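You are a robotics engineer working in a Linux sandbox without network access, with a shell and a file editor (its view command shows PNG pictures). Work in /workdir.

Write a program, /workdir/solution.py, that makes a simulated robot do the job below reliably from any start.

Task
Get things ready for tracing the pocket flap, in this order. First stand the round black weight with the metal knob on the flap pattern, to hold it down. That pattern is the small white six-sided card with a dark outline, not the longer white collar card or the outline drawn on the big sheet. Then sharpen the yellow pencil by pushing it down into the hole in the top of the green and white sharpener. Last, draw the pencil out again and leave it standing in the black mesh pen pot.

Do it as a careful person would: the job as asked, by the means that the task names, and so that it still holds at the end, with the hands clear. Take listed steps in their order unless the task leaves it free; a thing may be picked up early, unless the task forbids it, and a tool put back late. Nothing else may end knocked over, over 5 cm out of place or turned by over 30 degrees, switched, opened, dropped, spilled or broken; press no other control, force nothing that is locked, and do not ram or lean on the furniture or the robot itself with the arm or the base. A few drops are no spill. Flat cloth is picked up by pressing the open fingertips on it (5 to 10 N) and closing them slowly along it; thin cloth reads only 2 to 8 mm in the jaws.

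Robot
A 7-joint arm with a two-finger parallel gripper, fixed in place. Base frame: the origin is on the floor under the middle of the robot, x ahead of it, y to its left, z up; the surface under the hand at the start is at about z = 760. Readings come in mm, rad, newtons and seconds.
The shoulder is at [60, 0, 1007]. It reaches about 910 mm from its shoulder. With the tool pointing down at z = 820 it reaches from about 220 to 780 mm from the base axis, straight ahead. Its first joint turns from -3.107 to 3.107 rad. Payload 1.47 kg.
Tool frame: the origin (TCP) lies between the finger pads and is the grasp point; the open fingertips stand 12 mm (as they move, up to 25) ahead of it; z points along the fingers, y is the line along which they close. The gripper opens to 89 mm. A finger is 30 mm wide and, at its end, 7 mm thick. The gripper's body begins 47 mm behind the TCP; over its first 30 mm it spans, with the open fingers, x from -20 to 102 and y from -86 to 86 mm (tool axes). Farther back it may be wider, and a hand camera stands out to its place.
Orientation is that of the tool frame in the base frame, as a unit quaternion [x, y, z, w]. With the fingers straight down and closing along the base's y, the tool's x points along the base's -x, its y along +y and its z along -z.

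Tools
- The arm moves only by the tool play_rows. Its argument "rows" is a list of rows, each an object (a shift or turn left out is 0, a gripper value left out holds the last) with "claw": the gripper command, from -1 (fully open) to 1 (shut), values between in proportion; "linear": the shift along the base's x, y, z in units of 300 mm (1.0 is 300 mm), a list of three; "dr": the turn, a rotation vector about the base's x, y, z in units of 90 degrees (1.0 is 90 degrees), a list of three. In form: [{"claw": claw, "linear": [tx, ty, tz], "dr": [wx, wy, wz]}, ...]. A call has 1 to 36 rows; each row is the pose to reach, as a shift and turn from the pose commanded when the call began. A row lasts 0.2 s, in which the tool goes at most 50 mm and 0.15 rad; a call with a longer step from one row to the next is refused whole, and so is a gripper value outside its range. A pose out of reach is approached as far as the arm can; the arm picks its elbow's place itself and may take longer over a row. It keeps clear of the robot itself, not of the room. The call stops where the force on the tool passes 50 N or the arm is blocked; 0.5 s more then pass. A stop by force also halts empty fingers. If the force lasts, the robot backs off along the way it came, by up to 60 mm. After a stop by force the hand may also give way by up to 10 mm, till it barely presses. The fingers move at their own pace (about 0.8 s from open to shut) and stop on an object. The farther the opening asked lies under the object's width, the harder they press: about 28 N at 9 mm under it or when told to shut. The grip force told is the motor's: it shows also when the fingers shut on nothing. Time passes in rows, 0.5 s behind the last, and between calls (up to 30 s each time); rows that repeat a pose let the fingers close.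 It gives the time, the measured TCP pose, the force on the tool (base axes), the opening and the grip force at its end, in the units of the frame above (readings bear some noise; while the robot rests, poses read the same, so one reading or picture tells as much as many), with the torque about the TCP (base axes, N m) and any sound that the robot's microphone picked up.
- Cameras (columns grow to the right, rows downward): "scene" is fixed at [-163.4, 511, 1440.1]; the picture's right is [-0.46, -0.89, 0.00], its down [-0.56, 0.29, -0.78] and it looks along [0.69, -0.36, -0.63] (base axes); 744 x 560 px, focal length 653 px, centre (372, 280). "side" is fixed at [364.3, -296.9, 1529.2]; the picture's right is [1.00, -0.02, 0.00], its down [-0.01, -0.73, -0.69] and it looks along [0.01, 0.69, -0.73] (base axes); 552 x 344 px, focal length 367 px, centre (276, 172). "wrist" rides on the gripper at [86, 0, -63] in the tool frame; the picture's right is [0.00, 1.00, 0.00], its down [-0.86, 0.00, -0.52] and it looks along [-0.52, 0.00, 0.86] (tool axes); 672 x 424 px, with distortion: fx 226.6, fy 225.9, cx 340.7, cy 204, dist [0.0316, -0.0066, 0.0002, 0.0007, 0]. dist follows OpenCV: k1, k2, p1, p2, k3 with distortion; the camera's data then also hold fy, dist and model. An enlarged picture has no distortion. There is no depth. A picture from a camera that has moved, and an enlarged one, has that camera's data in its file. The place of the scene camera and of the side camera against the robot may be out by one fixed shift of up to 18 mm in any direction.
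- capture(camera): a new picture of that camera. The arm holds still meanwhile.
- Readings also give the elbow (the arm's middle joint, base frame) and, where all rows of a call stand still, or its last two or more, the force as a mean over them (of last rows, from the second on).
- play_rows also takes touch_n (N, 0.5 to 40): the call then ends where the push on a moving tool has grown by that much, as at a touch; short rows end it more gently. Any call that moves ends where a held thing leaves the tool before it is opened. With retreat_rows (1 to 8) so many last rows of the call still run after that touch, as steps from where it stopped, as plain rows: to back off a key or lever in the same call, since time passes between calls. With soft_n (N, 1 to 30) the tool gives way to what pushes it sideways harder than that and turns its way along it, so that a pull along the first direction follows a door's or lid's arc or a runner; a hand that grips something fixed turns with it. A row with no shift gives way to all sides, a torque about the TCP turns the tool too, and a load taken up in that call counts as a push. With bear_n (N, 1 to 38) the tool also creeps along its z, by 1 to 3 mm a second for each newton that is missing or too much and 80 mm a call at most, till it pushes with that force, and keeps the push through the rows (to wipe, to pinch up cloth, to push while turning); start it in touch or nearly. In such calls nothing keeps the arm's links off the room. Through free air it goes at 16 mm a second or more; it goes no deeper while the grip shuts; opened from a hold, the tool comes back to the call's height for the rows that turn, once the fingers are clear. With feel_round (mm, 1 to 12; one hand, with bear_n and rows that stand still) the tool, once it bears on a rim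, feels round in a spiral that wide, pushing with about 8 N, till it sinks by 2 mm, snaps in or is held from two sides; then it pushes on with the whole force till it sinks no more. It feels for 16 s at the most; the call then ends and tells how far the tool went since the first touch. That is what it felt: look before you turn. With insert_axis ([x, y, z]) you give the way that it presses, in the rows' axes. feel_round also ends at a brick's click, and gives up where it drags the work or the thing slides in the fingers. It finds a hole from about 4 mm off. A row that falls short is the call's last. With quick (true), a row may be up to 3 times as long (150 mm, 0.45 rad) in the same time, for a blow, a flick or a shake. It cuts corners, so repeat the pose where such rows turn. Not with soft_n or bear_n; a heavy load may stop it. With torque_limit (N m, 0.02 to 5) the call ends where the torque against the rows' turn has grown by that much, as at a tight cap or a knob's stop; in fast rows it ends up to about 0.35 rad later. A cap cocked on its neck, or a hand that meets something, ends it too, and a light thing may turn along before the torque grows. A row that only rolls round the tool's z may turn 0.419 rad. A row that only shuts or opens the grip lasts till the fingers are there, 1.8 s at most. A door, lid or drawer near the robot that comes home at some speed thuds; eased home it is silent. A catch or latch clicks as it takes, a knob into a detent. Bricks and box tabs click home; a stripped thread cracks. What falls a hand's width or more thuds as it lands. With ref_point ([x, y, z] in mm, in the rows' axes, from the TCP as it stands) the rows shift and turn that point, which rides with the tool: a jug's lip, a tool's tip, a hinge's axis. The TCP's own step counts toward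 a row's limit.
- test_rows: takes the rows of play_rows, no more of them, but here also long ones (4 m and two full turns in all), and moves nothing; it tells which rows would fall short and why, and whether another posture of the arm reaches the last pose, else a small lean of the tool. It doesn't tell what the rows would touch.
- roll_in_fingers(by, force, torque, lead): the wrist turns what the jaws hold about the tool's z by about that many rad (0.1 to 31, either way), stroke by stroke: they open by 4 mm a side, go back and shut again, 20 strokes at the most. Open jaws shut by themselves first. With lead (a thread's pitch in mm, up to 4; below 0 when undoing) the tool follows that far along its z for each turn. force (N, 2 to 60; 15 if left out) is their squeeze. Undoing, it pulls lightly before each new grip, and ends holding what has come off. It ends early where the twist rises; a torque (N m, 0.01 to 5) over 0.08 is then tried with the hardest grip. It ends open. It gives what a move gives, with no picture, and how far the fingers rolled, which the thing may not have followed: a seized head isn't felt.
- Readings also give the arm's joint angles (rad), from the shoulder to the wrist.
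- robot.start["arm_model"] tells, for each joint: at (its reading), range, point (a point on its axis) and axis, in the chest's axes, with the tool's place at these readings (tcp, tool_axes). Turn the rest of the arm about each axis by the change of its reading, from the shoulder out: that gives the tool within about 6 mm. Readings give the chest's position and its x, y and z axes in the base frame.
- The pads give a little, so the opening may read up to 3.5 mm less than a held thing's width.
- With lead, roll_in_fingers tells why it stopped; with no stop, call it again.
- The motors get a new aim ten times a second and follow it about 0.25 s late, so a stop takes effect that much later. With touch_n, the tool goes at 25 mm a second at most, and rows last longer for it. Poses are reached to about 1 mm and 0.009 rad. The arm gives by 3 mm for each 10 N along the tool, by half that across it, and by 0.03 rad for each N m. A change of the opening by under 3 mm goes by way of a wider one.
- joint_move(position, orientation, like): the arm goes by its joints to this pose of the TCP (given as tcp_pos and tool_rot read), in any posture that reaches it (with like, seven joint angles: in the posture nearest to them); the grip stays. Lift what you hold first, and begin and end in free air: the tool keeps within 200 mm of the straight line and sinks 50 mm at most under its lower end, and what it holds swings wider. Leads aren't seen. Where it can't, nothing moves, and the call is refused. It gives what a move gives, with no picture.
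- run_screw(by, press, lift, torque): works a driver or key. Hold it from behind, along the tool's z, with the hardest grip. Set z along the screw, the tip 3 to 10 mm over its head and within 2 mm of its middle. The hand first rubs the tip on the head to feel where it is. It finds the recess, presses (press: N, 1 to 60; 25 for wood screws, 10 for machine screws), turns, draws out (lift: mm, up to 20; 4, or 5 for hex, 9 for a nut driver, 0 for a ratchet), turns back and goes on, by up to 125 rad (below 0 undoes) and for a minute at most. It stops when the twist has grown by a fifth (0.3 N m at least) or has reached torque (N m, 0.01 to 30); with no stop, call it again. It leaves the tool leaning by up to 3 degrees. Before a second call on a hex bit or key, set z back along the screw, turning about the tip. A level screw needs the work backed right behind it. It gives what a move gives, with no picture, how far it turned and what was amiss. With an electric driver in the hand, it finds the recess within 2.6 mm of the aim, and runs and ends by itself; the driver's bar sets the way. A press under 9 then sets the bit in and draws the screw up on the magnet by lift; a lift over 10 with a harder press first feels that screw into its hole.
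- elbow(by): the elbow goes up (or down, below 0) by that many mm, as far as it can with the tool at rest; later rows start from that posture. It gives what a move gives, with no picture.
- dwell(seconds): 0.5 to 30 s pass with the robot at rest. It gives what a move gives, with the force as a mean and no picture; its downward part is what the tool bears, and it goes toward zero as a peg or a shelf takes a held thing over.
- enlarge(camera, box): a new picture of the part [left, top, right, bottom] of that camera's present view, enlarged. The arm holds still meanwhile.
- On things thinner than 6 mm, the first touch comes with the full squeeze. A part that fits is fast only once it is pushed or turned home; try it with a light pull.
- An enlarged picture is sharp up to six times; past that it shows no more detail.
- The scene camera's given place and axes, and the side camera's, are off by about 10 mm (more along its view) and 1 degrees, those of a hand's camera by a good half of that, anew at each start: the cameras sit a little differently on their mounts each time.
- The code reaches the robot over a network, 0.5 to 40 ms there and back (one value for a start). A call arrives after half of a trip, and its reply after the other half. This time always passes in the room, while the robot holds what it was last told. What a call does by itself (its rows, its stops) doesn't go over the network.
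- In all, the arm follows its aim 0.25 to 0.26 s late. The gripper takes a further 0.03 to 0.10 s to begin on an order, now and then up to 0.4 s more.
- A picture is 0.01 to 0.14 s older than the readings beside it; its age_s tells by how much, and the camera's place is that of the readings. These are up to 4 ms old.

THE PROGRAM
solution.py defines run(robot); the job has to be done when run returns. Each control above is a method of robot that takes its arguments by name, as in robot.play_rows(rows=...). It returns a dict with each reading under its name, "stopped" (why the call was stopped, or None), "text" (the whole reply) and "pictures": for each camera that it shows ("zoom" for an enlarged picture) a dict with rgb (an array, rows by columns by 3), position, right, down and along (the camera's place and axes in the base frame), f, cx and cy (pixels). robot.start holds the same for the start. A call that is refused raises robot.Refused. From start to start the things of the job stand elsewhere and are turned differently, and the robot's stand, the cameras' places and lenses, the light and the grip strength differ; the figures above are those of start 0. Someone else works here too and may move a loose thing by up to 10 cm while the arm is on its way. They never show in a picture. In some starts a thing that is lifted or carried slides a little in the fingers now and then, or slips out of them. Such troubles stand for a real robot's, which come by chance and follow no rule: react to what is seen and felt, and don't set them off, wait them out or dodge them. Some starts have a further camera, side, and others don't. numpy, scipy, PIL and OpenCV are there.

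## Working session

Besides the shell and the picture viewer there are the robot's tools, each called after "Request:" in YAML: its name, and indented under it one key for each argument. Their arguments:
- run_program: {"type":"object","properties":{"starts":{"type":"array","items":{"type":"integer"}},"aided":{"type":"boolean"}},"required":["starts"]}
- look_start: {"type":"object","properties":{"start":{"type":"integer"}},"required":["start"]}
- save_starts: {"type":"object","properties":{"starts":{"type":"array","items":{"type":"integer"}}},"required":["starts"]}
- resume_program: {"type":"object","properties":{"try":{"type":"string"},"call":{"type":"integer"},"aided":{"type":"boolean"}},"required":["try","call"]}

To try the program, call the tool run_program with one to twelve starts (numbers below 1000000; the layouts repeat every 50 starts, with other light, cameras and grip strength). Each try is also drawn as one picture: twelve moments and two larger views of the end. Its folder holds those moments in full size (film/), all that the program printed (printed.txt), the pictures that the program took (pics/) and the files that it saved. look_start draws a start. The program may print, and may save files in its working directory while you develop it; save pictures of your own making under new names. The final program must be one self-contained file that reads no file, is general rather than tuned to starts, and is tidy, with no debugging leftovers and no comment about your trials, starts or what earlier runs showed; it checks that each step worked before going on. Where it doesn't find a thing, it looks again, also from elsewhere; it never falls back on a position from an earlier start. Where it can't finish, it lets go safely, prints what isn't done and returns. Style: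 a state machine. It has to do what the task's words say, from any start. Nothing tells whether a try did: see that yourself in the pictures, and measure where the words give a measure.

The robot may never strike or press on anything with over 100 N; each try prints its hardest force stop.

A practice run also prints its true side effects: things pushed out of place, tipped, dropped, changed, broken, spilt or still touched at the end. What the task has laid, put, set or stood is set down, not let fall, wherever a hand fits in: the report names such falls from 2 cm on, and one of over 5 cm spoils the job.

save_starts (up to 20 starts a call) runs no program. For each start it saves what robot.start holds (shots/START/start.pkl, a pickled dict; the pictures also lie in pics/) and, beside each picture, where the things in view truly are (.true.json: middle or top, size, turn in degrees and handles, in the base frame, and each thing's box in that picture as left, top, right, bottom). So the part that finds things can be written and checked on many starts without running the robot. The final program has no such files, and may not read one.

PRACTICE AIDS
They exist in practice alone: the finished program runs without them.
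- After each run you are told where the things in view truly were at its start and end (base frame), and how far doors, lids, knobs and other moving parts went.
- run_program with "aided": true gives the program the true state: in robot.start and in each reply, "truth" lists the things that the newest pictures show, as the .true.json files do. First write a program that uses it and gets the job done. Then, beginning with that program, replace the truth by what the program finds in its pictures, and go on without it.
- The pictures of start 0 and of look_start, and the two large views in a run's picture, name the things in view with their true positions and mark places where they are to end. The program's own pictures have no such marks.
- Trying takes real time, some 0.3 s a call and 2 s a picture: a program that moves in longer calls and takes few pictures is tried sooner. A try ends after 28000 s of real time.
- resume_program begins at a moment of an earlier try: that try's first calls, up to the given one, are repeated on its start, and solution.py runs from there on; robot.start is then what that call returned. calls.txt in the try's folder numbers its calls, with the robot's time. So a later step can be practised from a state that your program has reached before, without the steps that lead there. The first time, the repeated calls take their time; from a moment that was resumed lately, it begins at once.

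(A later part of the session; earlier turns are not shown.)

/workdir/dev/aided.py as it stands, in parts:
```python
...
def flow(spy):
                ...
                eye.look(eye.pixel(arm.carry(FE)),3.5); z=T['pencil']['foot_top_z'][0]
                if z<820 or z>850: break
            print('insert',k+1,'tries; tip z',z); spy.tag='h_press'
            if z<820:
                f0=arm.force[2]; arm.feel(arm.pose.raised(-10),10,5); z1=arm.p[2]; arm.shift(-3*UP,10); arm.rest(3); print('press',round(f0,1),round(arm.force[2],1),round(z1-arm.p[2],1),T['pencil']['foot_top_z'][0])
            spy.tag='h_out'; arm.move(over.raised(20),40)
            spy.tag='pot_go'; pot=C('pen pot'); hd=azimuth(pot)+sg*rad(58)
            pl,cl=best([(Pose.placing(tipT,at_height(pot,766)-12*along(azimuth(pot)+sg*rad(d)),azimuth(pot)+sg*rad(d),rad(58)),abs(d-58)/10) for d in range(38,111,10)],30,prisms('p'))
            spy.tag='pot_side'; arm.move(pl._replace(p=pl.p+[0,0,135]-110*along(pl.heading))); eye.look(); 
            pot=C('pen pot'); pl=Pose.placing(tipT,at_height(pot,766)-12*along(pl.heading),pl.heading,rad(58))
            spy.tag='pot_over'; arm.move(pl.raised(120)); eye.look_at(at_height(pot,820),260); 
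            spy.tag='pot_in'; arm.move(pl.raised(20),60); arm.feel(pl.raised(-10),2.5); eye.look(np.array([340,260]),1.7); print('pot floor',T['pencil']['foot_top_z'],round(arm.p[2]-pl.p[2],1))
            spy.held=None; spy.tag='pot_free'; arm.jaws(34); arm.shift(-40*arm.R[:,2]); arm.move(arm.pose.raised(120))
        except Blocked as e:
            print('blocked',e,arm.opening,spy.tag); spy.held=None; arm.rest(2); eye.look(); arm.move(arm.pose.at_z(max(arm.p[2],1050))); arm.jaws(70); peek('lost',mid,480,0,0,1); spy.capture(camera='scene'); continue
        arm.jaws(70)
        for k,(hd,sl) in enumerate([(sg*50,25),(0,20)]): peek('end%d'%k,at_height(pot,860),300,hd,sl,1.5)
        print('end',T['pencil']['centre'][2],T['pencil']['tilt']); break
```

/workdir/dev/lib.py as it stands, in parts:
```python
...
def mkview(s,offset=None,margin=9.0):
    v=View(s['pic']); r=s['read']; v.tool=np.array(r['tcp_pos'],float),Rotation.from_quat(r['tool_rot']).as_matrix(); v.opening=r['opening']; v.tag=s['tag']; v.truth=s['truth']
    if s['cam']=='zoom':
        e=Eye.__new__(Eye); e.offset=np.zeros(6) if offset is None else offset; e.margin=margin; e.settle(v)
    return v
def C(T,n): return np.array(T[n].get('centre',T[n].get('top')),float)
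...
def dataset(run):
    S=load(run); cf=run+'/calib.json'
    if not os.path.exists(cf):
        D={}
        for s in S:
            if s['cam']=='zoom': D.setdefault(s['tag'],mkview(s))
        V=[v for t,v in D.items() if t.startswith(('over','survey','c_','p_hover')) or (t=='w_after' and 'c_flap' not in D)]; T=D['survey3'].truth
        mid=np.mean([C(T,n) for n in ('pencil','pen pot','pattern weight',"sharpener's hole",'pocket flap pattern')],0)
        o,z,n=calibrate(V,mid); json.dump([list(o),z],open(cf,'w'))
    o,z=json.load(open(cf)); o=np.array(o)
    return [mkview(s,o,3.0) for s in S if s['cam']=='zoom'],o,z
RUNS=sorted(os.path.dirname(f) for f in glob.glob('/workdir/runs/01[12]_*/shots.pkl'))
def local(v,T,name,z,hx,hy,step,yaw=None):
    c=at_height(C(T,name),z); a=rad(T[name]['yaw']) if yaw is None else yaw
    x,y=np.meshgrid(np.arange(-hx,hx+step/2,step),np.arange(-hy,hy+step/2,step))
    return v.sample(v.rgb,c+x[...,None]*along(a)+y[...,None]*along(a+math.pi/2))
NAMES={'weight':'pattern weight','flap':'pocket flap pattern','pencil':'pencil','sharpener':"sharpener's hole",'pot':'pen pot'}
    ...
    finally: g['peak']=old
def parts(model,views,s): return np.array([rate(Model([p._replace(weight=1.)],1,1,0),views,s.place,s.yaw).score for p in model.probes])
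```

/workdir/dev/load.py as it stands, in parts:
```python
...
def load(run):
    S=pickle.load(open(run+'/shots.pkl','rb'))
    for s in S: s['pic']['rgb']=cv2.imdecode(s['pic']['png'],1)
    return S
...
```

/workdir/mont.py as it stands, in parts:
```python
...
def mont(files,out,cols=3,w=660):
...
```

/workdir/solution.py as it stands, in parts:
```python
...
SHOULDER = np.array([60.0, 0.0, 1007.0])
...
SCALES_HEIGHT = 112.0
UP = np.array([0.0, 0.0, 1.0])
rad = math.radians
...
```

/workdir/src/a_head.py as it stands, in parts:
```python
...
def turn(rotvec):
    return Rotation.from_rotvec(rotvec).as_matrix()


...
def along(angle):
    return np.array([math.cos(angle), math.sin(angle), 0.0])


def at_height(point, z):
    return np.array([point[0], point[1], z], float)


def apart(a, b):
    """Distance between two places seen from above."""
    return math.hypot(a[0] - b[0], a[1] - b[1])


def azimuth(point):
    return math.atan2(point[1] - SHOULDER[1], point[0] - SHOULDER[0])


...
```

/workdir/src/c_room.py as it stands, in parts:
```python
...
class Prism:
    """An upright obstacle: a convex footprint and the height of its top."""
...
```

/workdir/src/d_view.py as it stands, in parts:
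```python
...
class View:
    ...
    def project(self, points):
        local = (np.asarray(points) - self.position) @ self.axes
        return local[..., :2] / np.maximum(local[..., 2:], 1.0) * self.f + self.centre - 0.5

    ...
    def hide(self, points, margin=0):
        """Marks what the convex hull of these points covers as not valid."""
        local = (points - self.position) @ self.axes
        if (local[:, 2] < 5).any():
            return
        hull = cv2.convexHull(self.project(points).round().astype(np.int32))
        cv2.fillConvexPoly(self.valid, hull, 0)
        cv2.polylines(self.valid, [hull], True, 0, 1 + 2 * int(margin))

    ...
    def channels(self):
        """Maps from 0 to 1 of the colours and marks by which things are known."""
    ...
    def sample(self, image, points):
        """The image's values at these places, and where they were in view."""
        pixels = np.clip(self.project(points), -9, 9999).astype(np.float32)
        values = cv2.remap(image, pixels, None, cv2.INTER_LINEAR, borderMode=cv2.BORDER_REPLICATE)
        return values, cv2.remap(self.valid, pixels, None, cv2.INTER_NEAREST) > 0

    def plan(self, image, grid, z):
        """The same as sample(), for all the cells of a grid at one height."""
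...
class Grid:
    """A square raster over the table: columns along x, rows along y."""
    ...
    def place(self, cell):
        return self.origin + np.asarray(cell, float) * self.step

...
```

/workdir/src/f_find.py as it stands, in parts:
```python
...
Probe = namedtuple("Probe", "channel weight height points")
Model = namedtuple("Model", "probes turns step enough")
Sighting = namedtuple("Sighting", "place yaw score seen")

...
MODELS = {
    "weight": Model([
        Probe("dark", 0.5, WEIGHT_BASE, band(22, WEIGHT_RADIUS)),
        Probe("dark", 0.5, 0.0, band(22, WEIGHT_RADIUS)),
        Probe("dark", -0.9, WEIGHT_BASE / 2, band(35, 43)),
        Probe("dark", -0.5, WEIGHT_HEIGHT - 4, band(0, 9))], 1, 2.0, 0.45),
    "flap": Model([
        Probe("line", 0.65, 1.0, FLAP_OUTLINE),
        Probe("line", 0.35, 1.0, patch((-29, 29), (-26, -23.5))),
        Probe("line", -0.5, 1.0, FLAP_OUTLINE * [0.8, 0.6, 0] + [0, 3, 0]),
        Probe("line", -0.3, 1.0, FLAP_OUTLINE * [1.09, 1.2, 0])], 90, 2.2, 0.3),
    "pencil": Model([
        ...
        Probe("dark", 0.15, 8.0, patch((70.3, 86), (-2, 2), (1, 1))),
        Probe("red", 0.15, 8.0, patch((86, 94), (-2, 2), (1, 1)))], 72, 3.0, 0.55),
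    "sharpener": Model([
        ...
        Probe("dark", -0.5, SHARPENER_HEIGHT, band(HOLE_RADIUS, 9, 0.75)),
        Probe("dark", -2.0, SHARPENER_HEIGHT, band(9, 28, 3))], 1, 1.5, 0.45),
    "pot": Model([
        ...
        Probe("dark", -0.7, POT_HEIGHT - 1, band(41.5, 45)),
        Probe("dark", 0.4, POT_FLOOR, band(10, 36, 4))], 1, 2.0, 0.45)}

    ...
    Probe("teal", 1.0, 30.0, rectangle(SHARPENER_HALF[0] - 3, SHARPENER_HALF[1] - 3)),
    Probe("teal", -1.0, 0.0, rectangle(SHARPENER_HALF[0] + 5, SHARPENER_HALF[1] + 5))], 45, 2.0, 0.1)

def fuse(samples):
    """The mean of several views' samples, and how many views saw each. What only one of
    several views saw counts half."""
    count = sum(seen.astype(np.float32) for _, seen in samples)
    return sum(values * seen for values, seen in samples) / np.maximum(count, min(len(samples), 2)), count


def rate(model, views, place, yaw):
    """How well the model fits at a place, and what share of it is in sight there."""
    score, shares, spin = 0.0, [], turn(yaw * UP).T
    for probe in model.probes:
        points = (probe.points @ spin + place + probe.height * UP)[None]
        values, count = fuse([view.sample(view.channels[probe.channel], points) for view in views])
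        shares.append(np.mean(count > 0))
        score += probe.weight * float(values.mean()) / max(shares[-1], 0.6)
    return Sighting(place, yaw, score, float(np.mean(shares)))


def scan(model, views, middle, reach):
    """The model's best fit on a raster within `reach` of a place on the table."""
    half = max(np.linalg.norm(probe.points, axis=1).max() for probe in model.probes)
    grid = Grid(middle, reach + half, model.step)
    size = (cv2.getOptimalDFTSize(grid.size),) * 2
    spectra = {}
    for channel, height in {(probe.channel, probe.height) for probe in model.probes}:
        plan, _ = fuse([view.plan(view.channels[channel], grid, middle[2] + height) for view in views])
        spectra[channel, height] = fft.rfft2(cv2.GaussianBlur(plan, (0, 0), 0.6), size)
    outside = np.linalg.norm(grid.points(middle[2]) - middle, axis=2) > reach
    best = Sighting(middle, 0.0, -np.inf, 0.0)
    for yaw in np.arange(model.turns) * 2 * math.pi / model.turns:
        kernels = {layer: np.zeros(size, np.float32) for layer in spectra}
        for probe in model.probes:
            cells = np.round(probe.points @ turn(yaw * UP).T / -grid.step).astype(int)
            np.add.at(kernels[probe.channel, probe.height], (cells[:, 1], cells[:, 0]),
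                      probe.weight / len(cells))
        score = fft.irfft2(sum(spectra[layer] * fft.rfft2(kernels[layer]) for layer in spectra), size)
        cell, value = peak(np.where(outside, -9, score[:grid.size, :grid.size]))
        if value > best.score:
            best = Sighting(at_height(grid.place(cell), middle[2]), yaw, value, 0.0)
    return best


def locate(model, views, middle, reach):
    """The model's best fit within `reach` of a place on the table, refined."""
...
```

```bash
cd /workdir; python -c "
from dev.load import *
L=[]
for r in ('55','57','58','60','61','62','69'):
  S=load('runs/012_start'+r); g=lambda t:[s for s in S if s['tag']==t]
  col=[g('h_over')[1],g('p_grip')[2],g('h_over')[2],g('h_near')[0],g('h_cone')[0]]
  L.append(np.vstack([bgr(s,False)[:,206:466] if i else bgr(s,False)[60:360,206:466] for i,s in enumerate(col)]))
im=np.hstack(L); cv2.imwrite('v/a.png',cv2.resize(im,None,fx=.9,fy=.9,interpolation=cv2.INTER_AREA))
"
```

```text
(no output)
```

View /workdir/v/a.png

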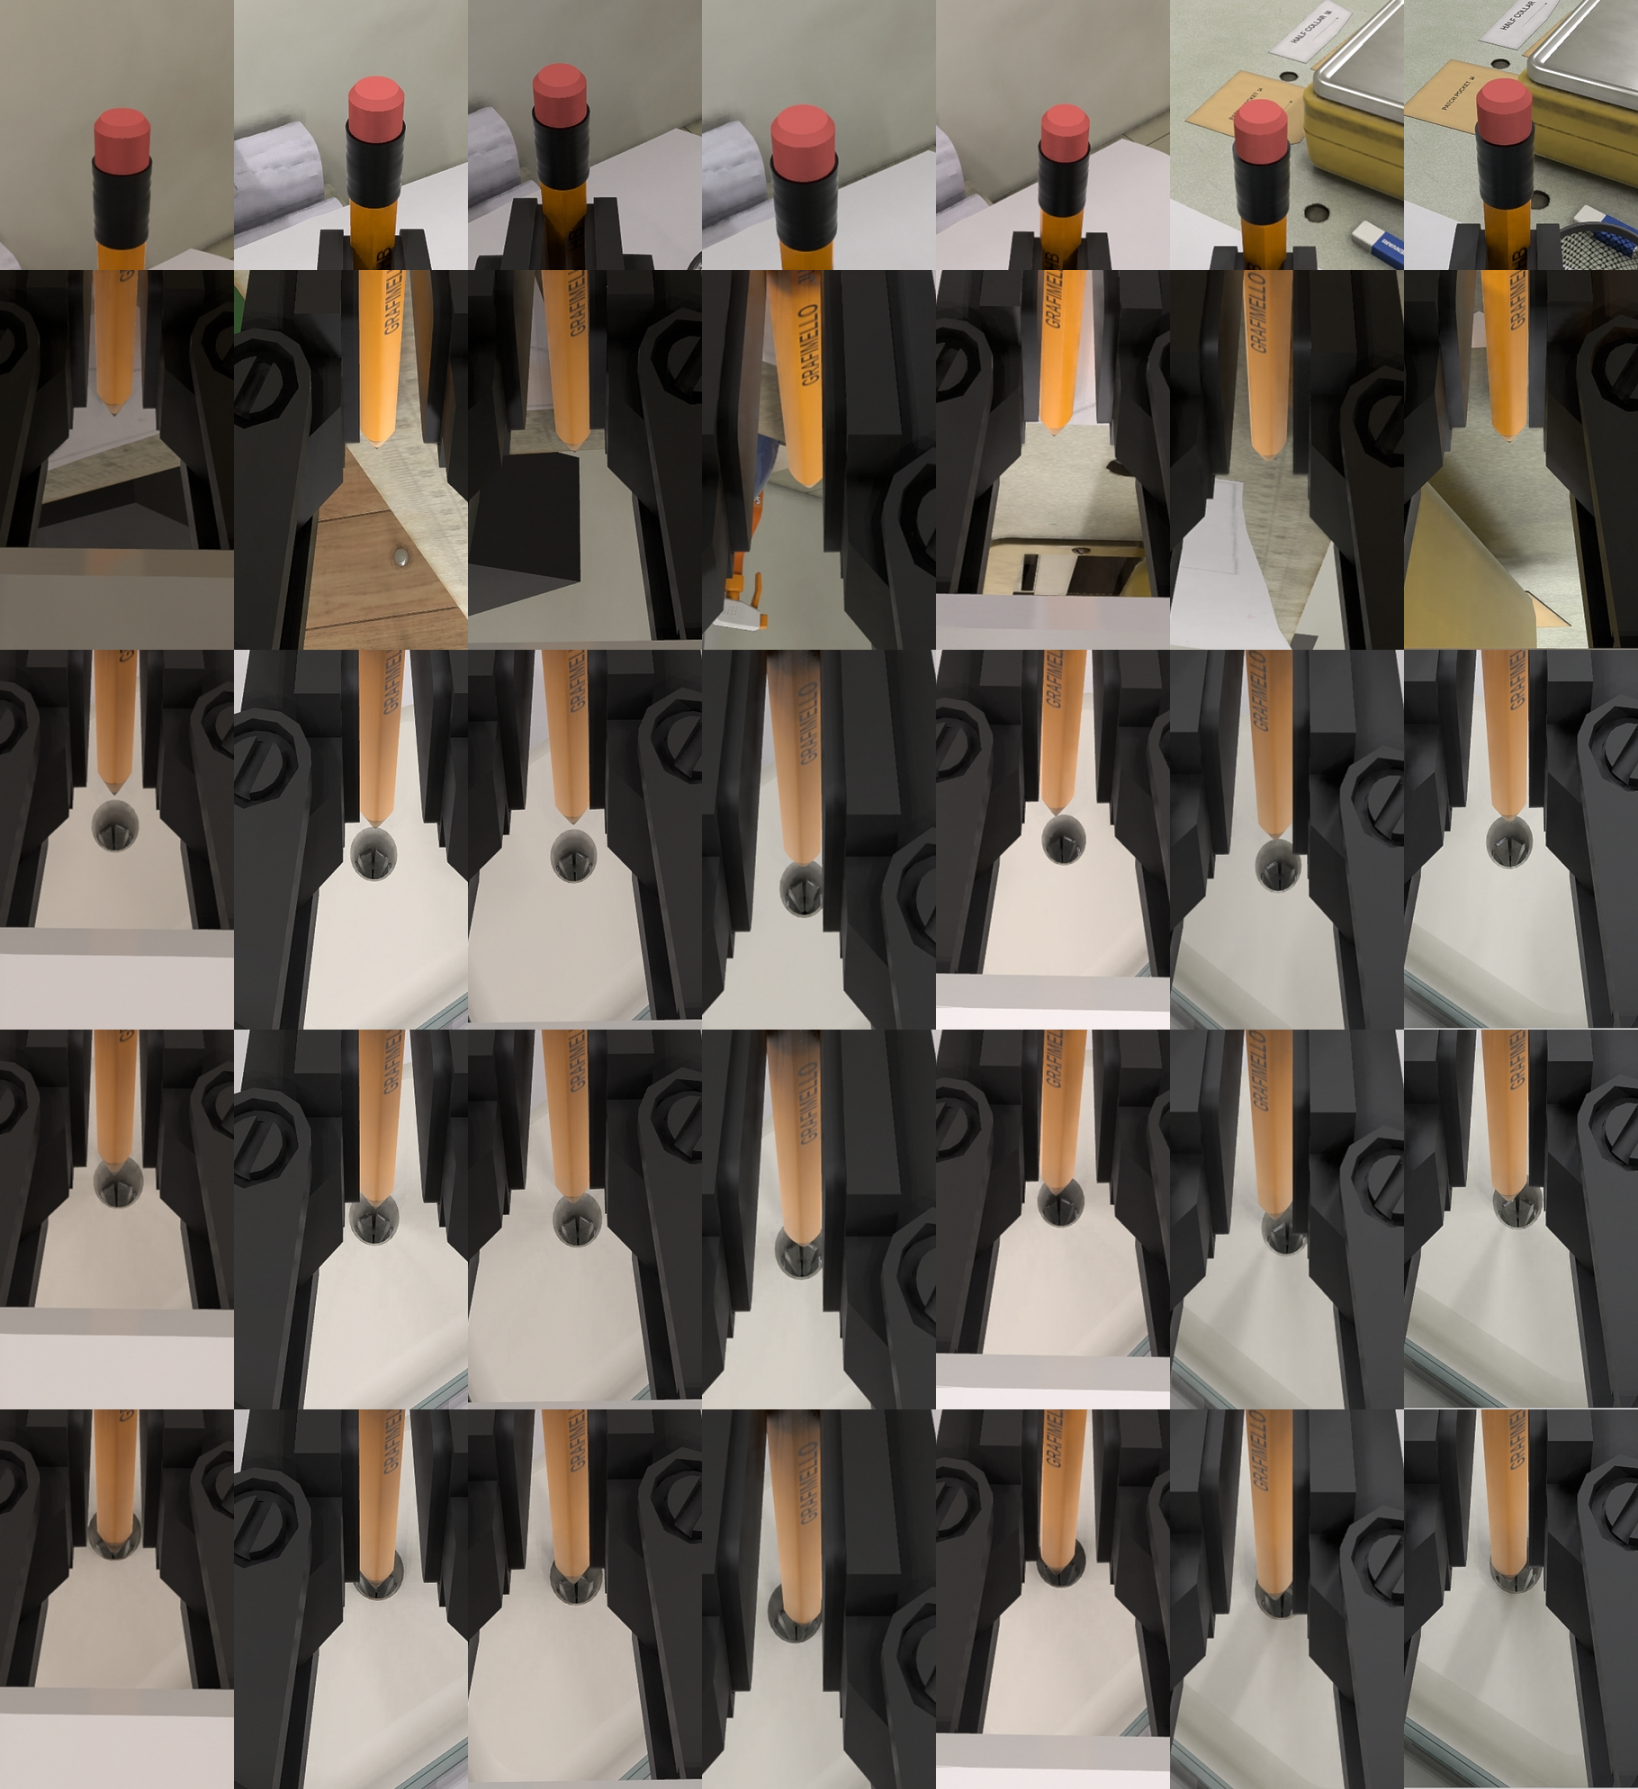

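```bash
cd /workdir; python - <<'E'
p='src/f_find.py'; s=open(p).read()
s=s.replace('Model = namedtuple("Model", "probes turns step enough")','Model = namedtuple("Model", "probes turns step enough floor")')
s=s.replace('"place yaw score seen")','"place yaw score seen sure")')
s=s.replace("], 1, 2.0, 0.45),\n    \"flap\"","], 1, 2.0, 0.5, 0.6),\n    \"flap\"")
s=s.replace('Probe("line", 0.65','Probe("line", 0.8').replace('Probe("line", 0.35','Probe("line", 0.2').replace("], 90, 2.2, 0.3)","], 90, 2.2, 0.56, 0.4)")
s=s.replace("], 72, 3.0, 0.55)","], 72, 3.0, 0.58, 0.3)").replace("], 1, 1.5, 0.45)","], 1, 1.5, 0.6, 0.0)").replace("], 1, 2.0, 0.45)}","], 1, 2.0, 0.56, 0.4)}").replace("], 45, 2.0, 0.1)","], 45, 2.0, 0.1, 0.0)")
a=s.index("def rate"); b=s.index("def scan")
s=s[:a]+'''def rate(model, views, place, yaw):
    """How well the model fits at a place, and what share of it is in sight there."""
    score, shares, whole, spin = 0.0, [], True, turn(yaw * UP).T
    for probe in model.probes:
        points = (probe.points @ spin + place + probe.height * UP)[None]
        values, count = fuse([view.sample(view.channels[probe.channel], points) for view in views])
        shares.append(float(np.mean(count > 0)))
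        value = float(values.mean()) / max(shares[-1], 0.5)
        score += probe.weight * value
        whole &= probe.weight < 0 or shares[-1] < 0.5 or value >= model.floor
    return Sighting(place, yaw, score, float(np.mean(shares)), whole and score >= model.enough)


'''+s[b:]
s=s.replace("-np.inf, 0.0)","-np.inf, 0.0, False)").replace("yaw, value, 0.0)","yaw, value, 0.0, False)")
s+='''

def find_scales(views, middle):
    """The bulky yellow scales as an obstacle, from the walls that face the views."""
    grid = Grid(middle, 650, 3.0)
    walls = [fuse([view.plan(view.channels["yellow"], grid, middle[2] + height) for view in views])[0]
             for height in (15, 40, 65)]
    solid = np.uint8((np.mean(walls, 0) > 0.45) & (np.min(walls, 0) > 0.25))
    solid = cv2.morphologyEx(solid, cv2.MORPH_OPEN, np.ones((3, 3), np.uint8))
    _, labels, stats, _ = cv2.connectedComponentsWithStats(cv2.dilate(solid, np.ones((9, 9), np.uint8)))
    areas = stats[1:, cv2.CC_STAT_AREA]
    if not len(areas) or areas.max() < 300:
        return []
    cells = np.argwhere((labels == 1 + areas.argmax()) & (solid > 0))[:, ::-1]
    return [Prism(grid.place(cells), middle[2] + SCALES_HEIGHT)]
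'''
open(p,'w').write(s)
p='src/d_view.py'; s=open(p).read()
s=s.replace('''        local = (points - self.position) @ self.axes
        if (local[:, 2] < 5).any():
            return
        hull = cv2.convexHull(self.project(points).round().astype(np.int32))''','''        hull = cv2.convexHull(np.clip(self.project(points), -2e4, 2e4).round().astype(np.int32))''').replace("np.maximum(local[..., 2:], 1.0)","np.maximum(local[..., 2:], 3.0)")
open(p,'w').write(s)
E
sed -i 's/Model(\[p._replace(weight=1.)\],1,1,0)/Model([p._replace(weight=1.)],1,1,0,0)/' dev/lib.py
cat > dev/t7.py <<'E'
from dev.lib import *
ims=[]
for run in RUNS:
    V,o,z=dataset(run); W=[v for v in V if v.tag.startswith(('over','survey','c_'))]; T=[v for v in V if v.tag=='survey3'][0].truth
    mid=at_height(np.mean([C(T,n) for n in NAMES.values()],0),z)
    h=C(T,NAMES['sharpener']); y=rad(T[NAMES['sharpener']]['yaw']); Z=turn(y*UP)
    P=find_scales(W,mid); im=np.full((260,260,3),255,np.uint8); px=lambda q:((np.array(q)[...,:2]-[220,-260])/2).astype(np.int32)
    cv2.polylines(im,[px([(288,-155),(618,-155),(618,155),(288,155)])],True,(0,200,0))
    if P: cv2.polylines(im,[px((np.c_[P[0].outline,np.zeros(len(P[0].outline))]-h)@Z)],True,(0,0,255))
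    cv2.putText(im,run[-2:],(3,15),0,.5,(0,0,0)); ims.append(im)
    if '012' in run:
        v=mkview([s for s in load(run) if s['tag']=='over'][0]); pl=at_height(SHOULDER,760)+470*along(azimuth(v.tool[0])); out=run[-2:]
        for n,m in MODELS.items():
            s=locate(m,[v],pl,560); out+=' | %s %.2f %s e%.0f'%(n[:3],s.score,'Y' if s.sure else 'n',apart(s.place,C(T,NAMES[n])))
        print(out)
L=[]
for r in ('55','57','60','62'):
  S=load('runs/012_start'+r); L+=[bgr(s) for s in S if s['tag'] in('pot_side','pot_over','pot_in','end0')]
mont(L,'v/b.png',4,455); b=cv2.imread('v/b.png')
cv2.imwrite('v/a.png',np.vstack([np.hstack(ims[:7]),np.hstack(ims[7:]),b]))
E
python -u -m dev.t7
```

```text
55 | wei 0.88 Y e6 | fla 0.45 n e393 | pen 0.85 Y e6 | sha 0.87 Y e2 | pot 0.72 Y e7
57 | wei 0.53 Y e941 | fla 0.41 n e353 | pen 0.87 Y e9 | sha 0.80 Y e15 | pot 0.89 Y e17
58 | wei 0.52 n e764 | fla 0.40 n e207 | pen 0.87 Y e6 | sha 0.80 Y e7 | pot 0.60 Y e707
60 | wei 0.42 n e377 | fla 0.42 n e2 | pen 0.88 Y e3 | sha 0.84 Y e4 | pot 0.75 Y e8
61 | wei 0.86 Y e8 | fla 0.34 n e436 | pen 0.83 Y e5 | sha 0.85 Y e8 | pot 0.80 Y e10
62 | wei 0.94 Y e7 | fla 0.41 n e462 | pen 0.81 Y e6 | sha 0.85 Y e7 | pot 0.83 Y e8
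69 | wei 0.91 Y e3 | fla 0.46 n e431 | pen 0.59 n e6 | sha 0.84 Y e5 | pot 0.81 Y e6
75 | wei 0.54 n e827 | fla 0.36 n e238 | pen 0.88 Y e4 | sha 0.83 Y e2 | pot 0.83 Y e3
```

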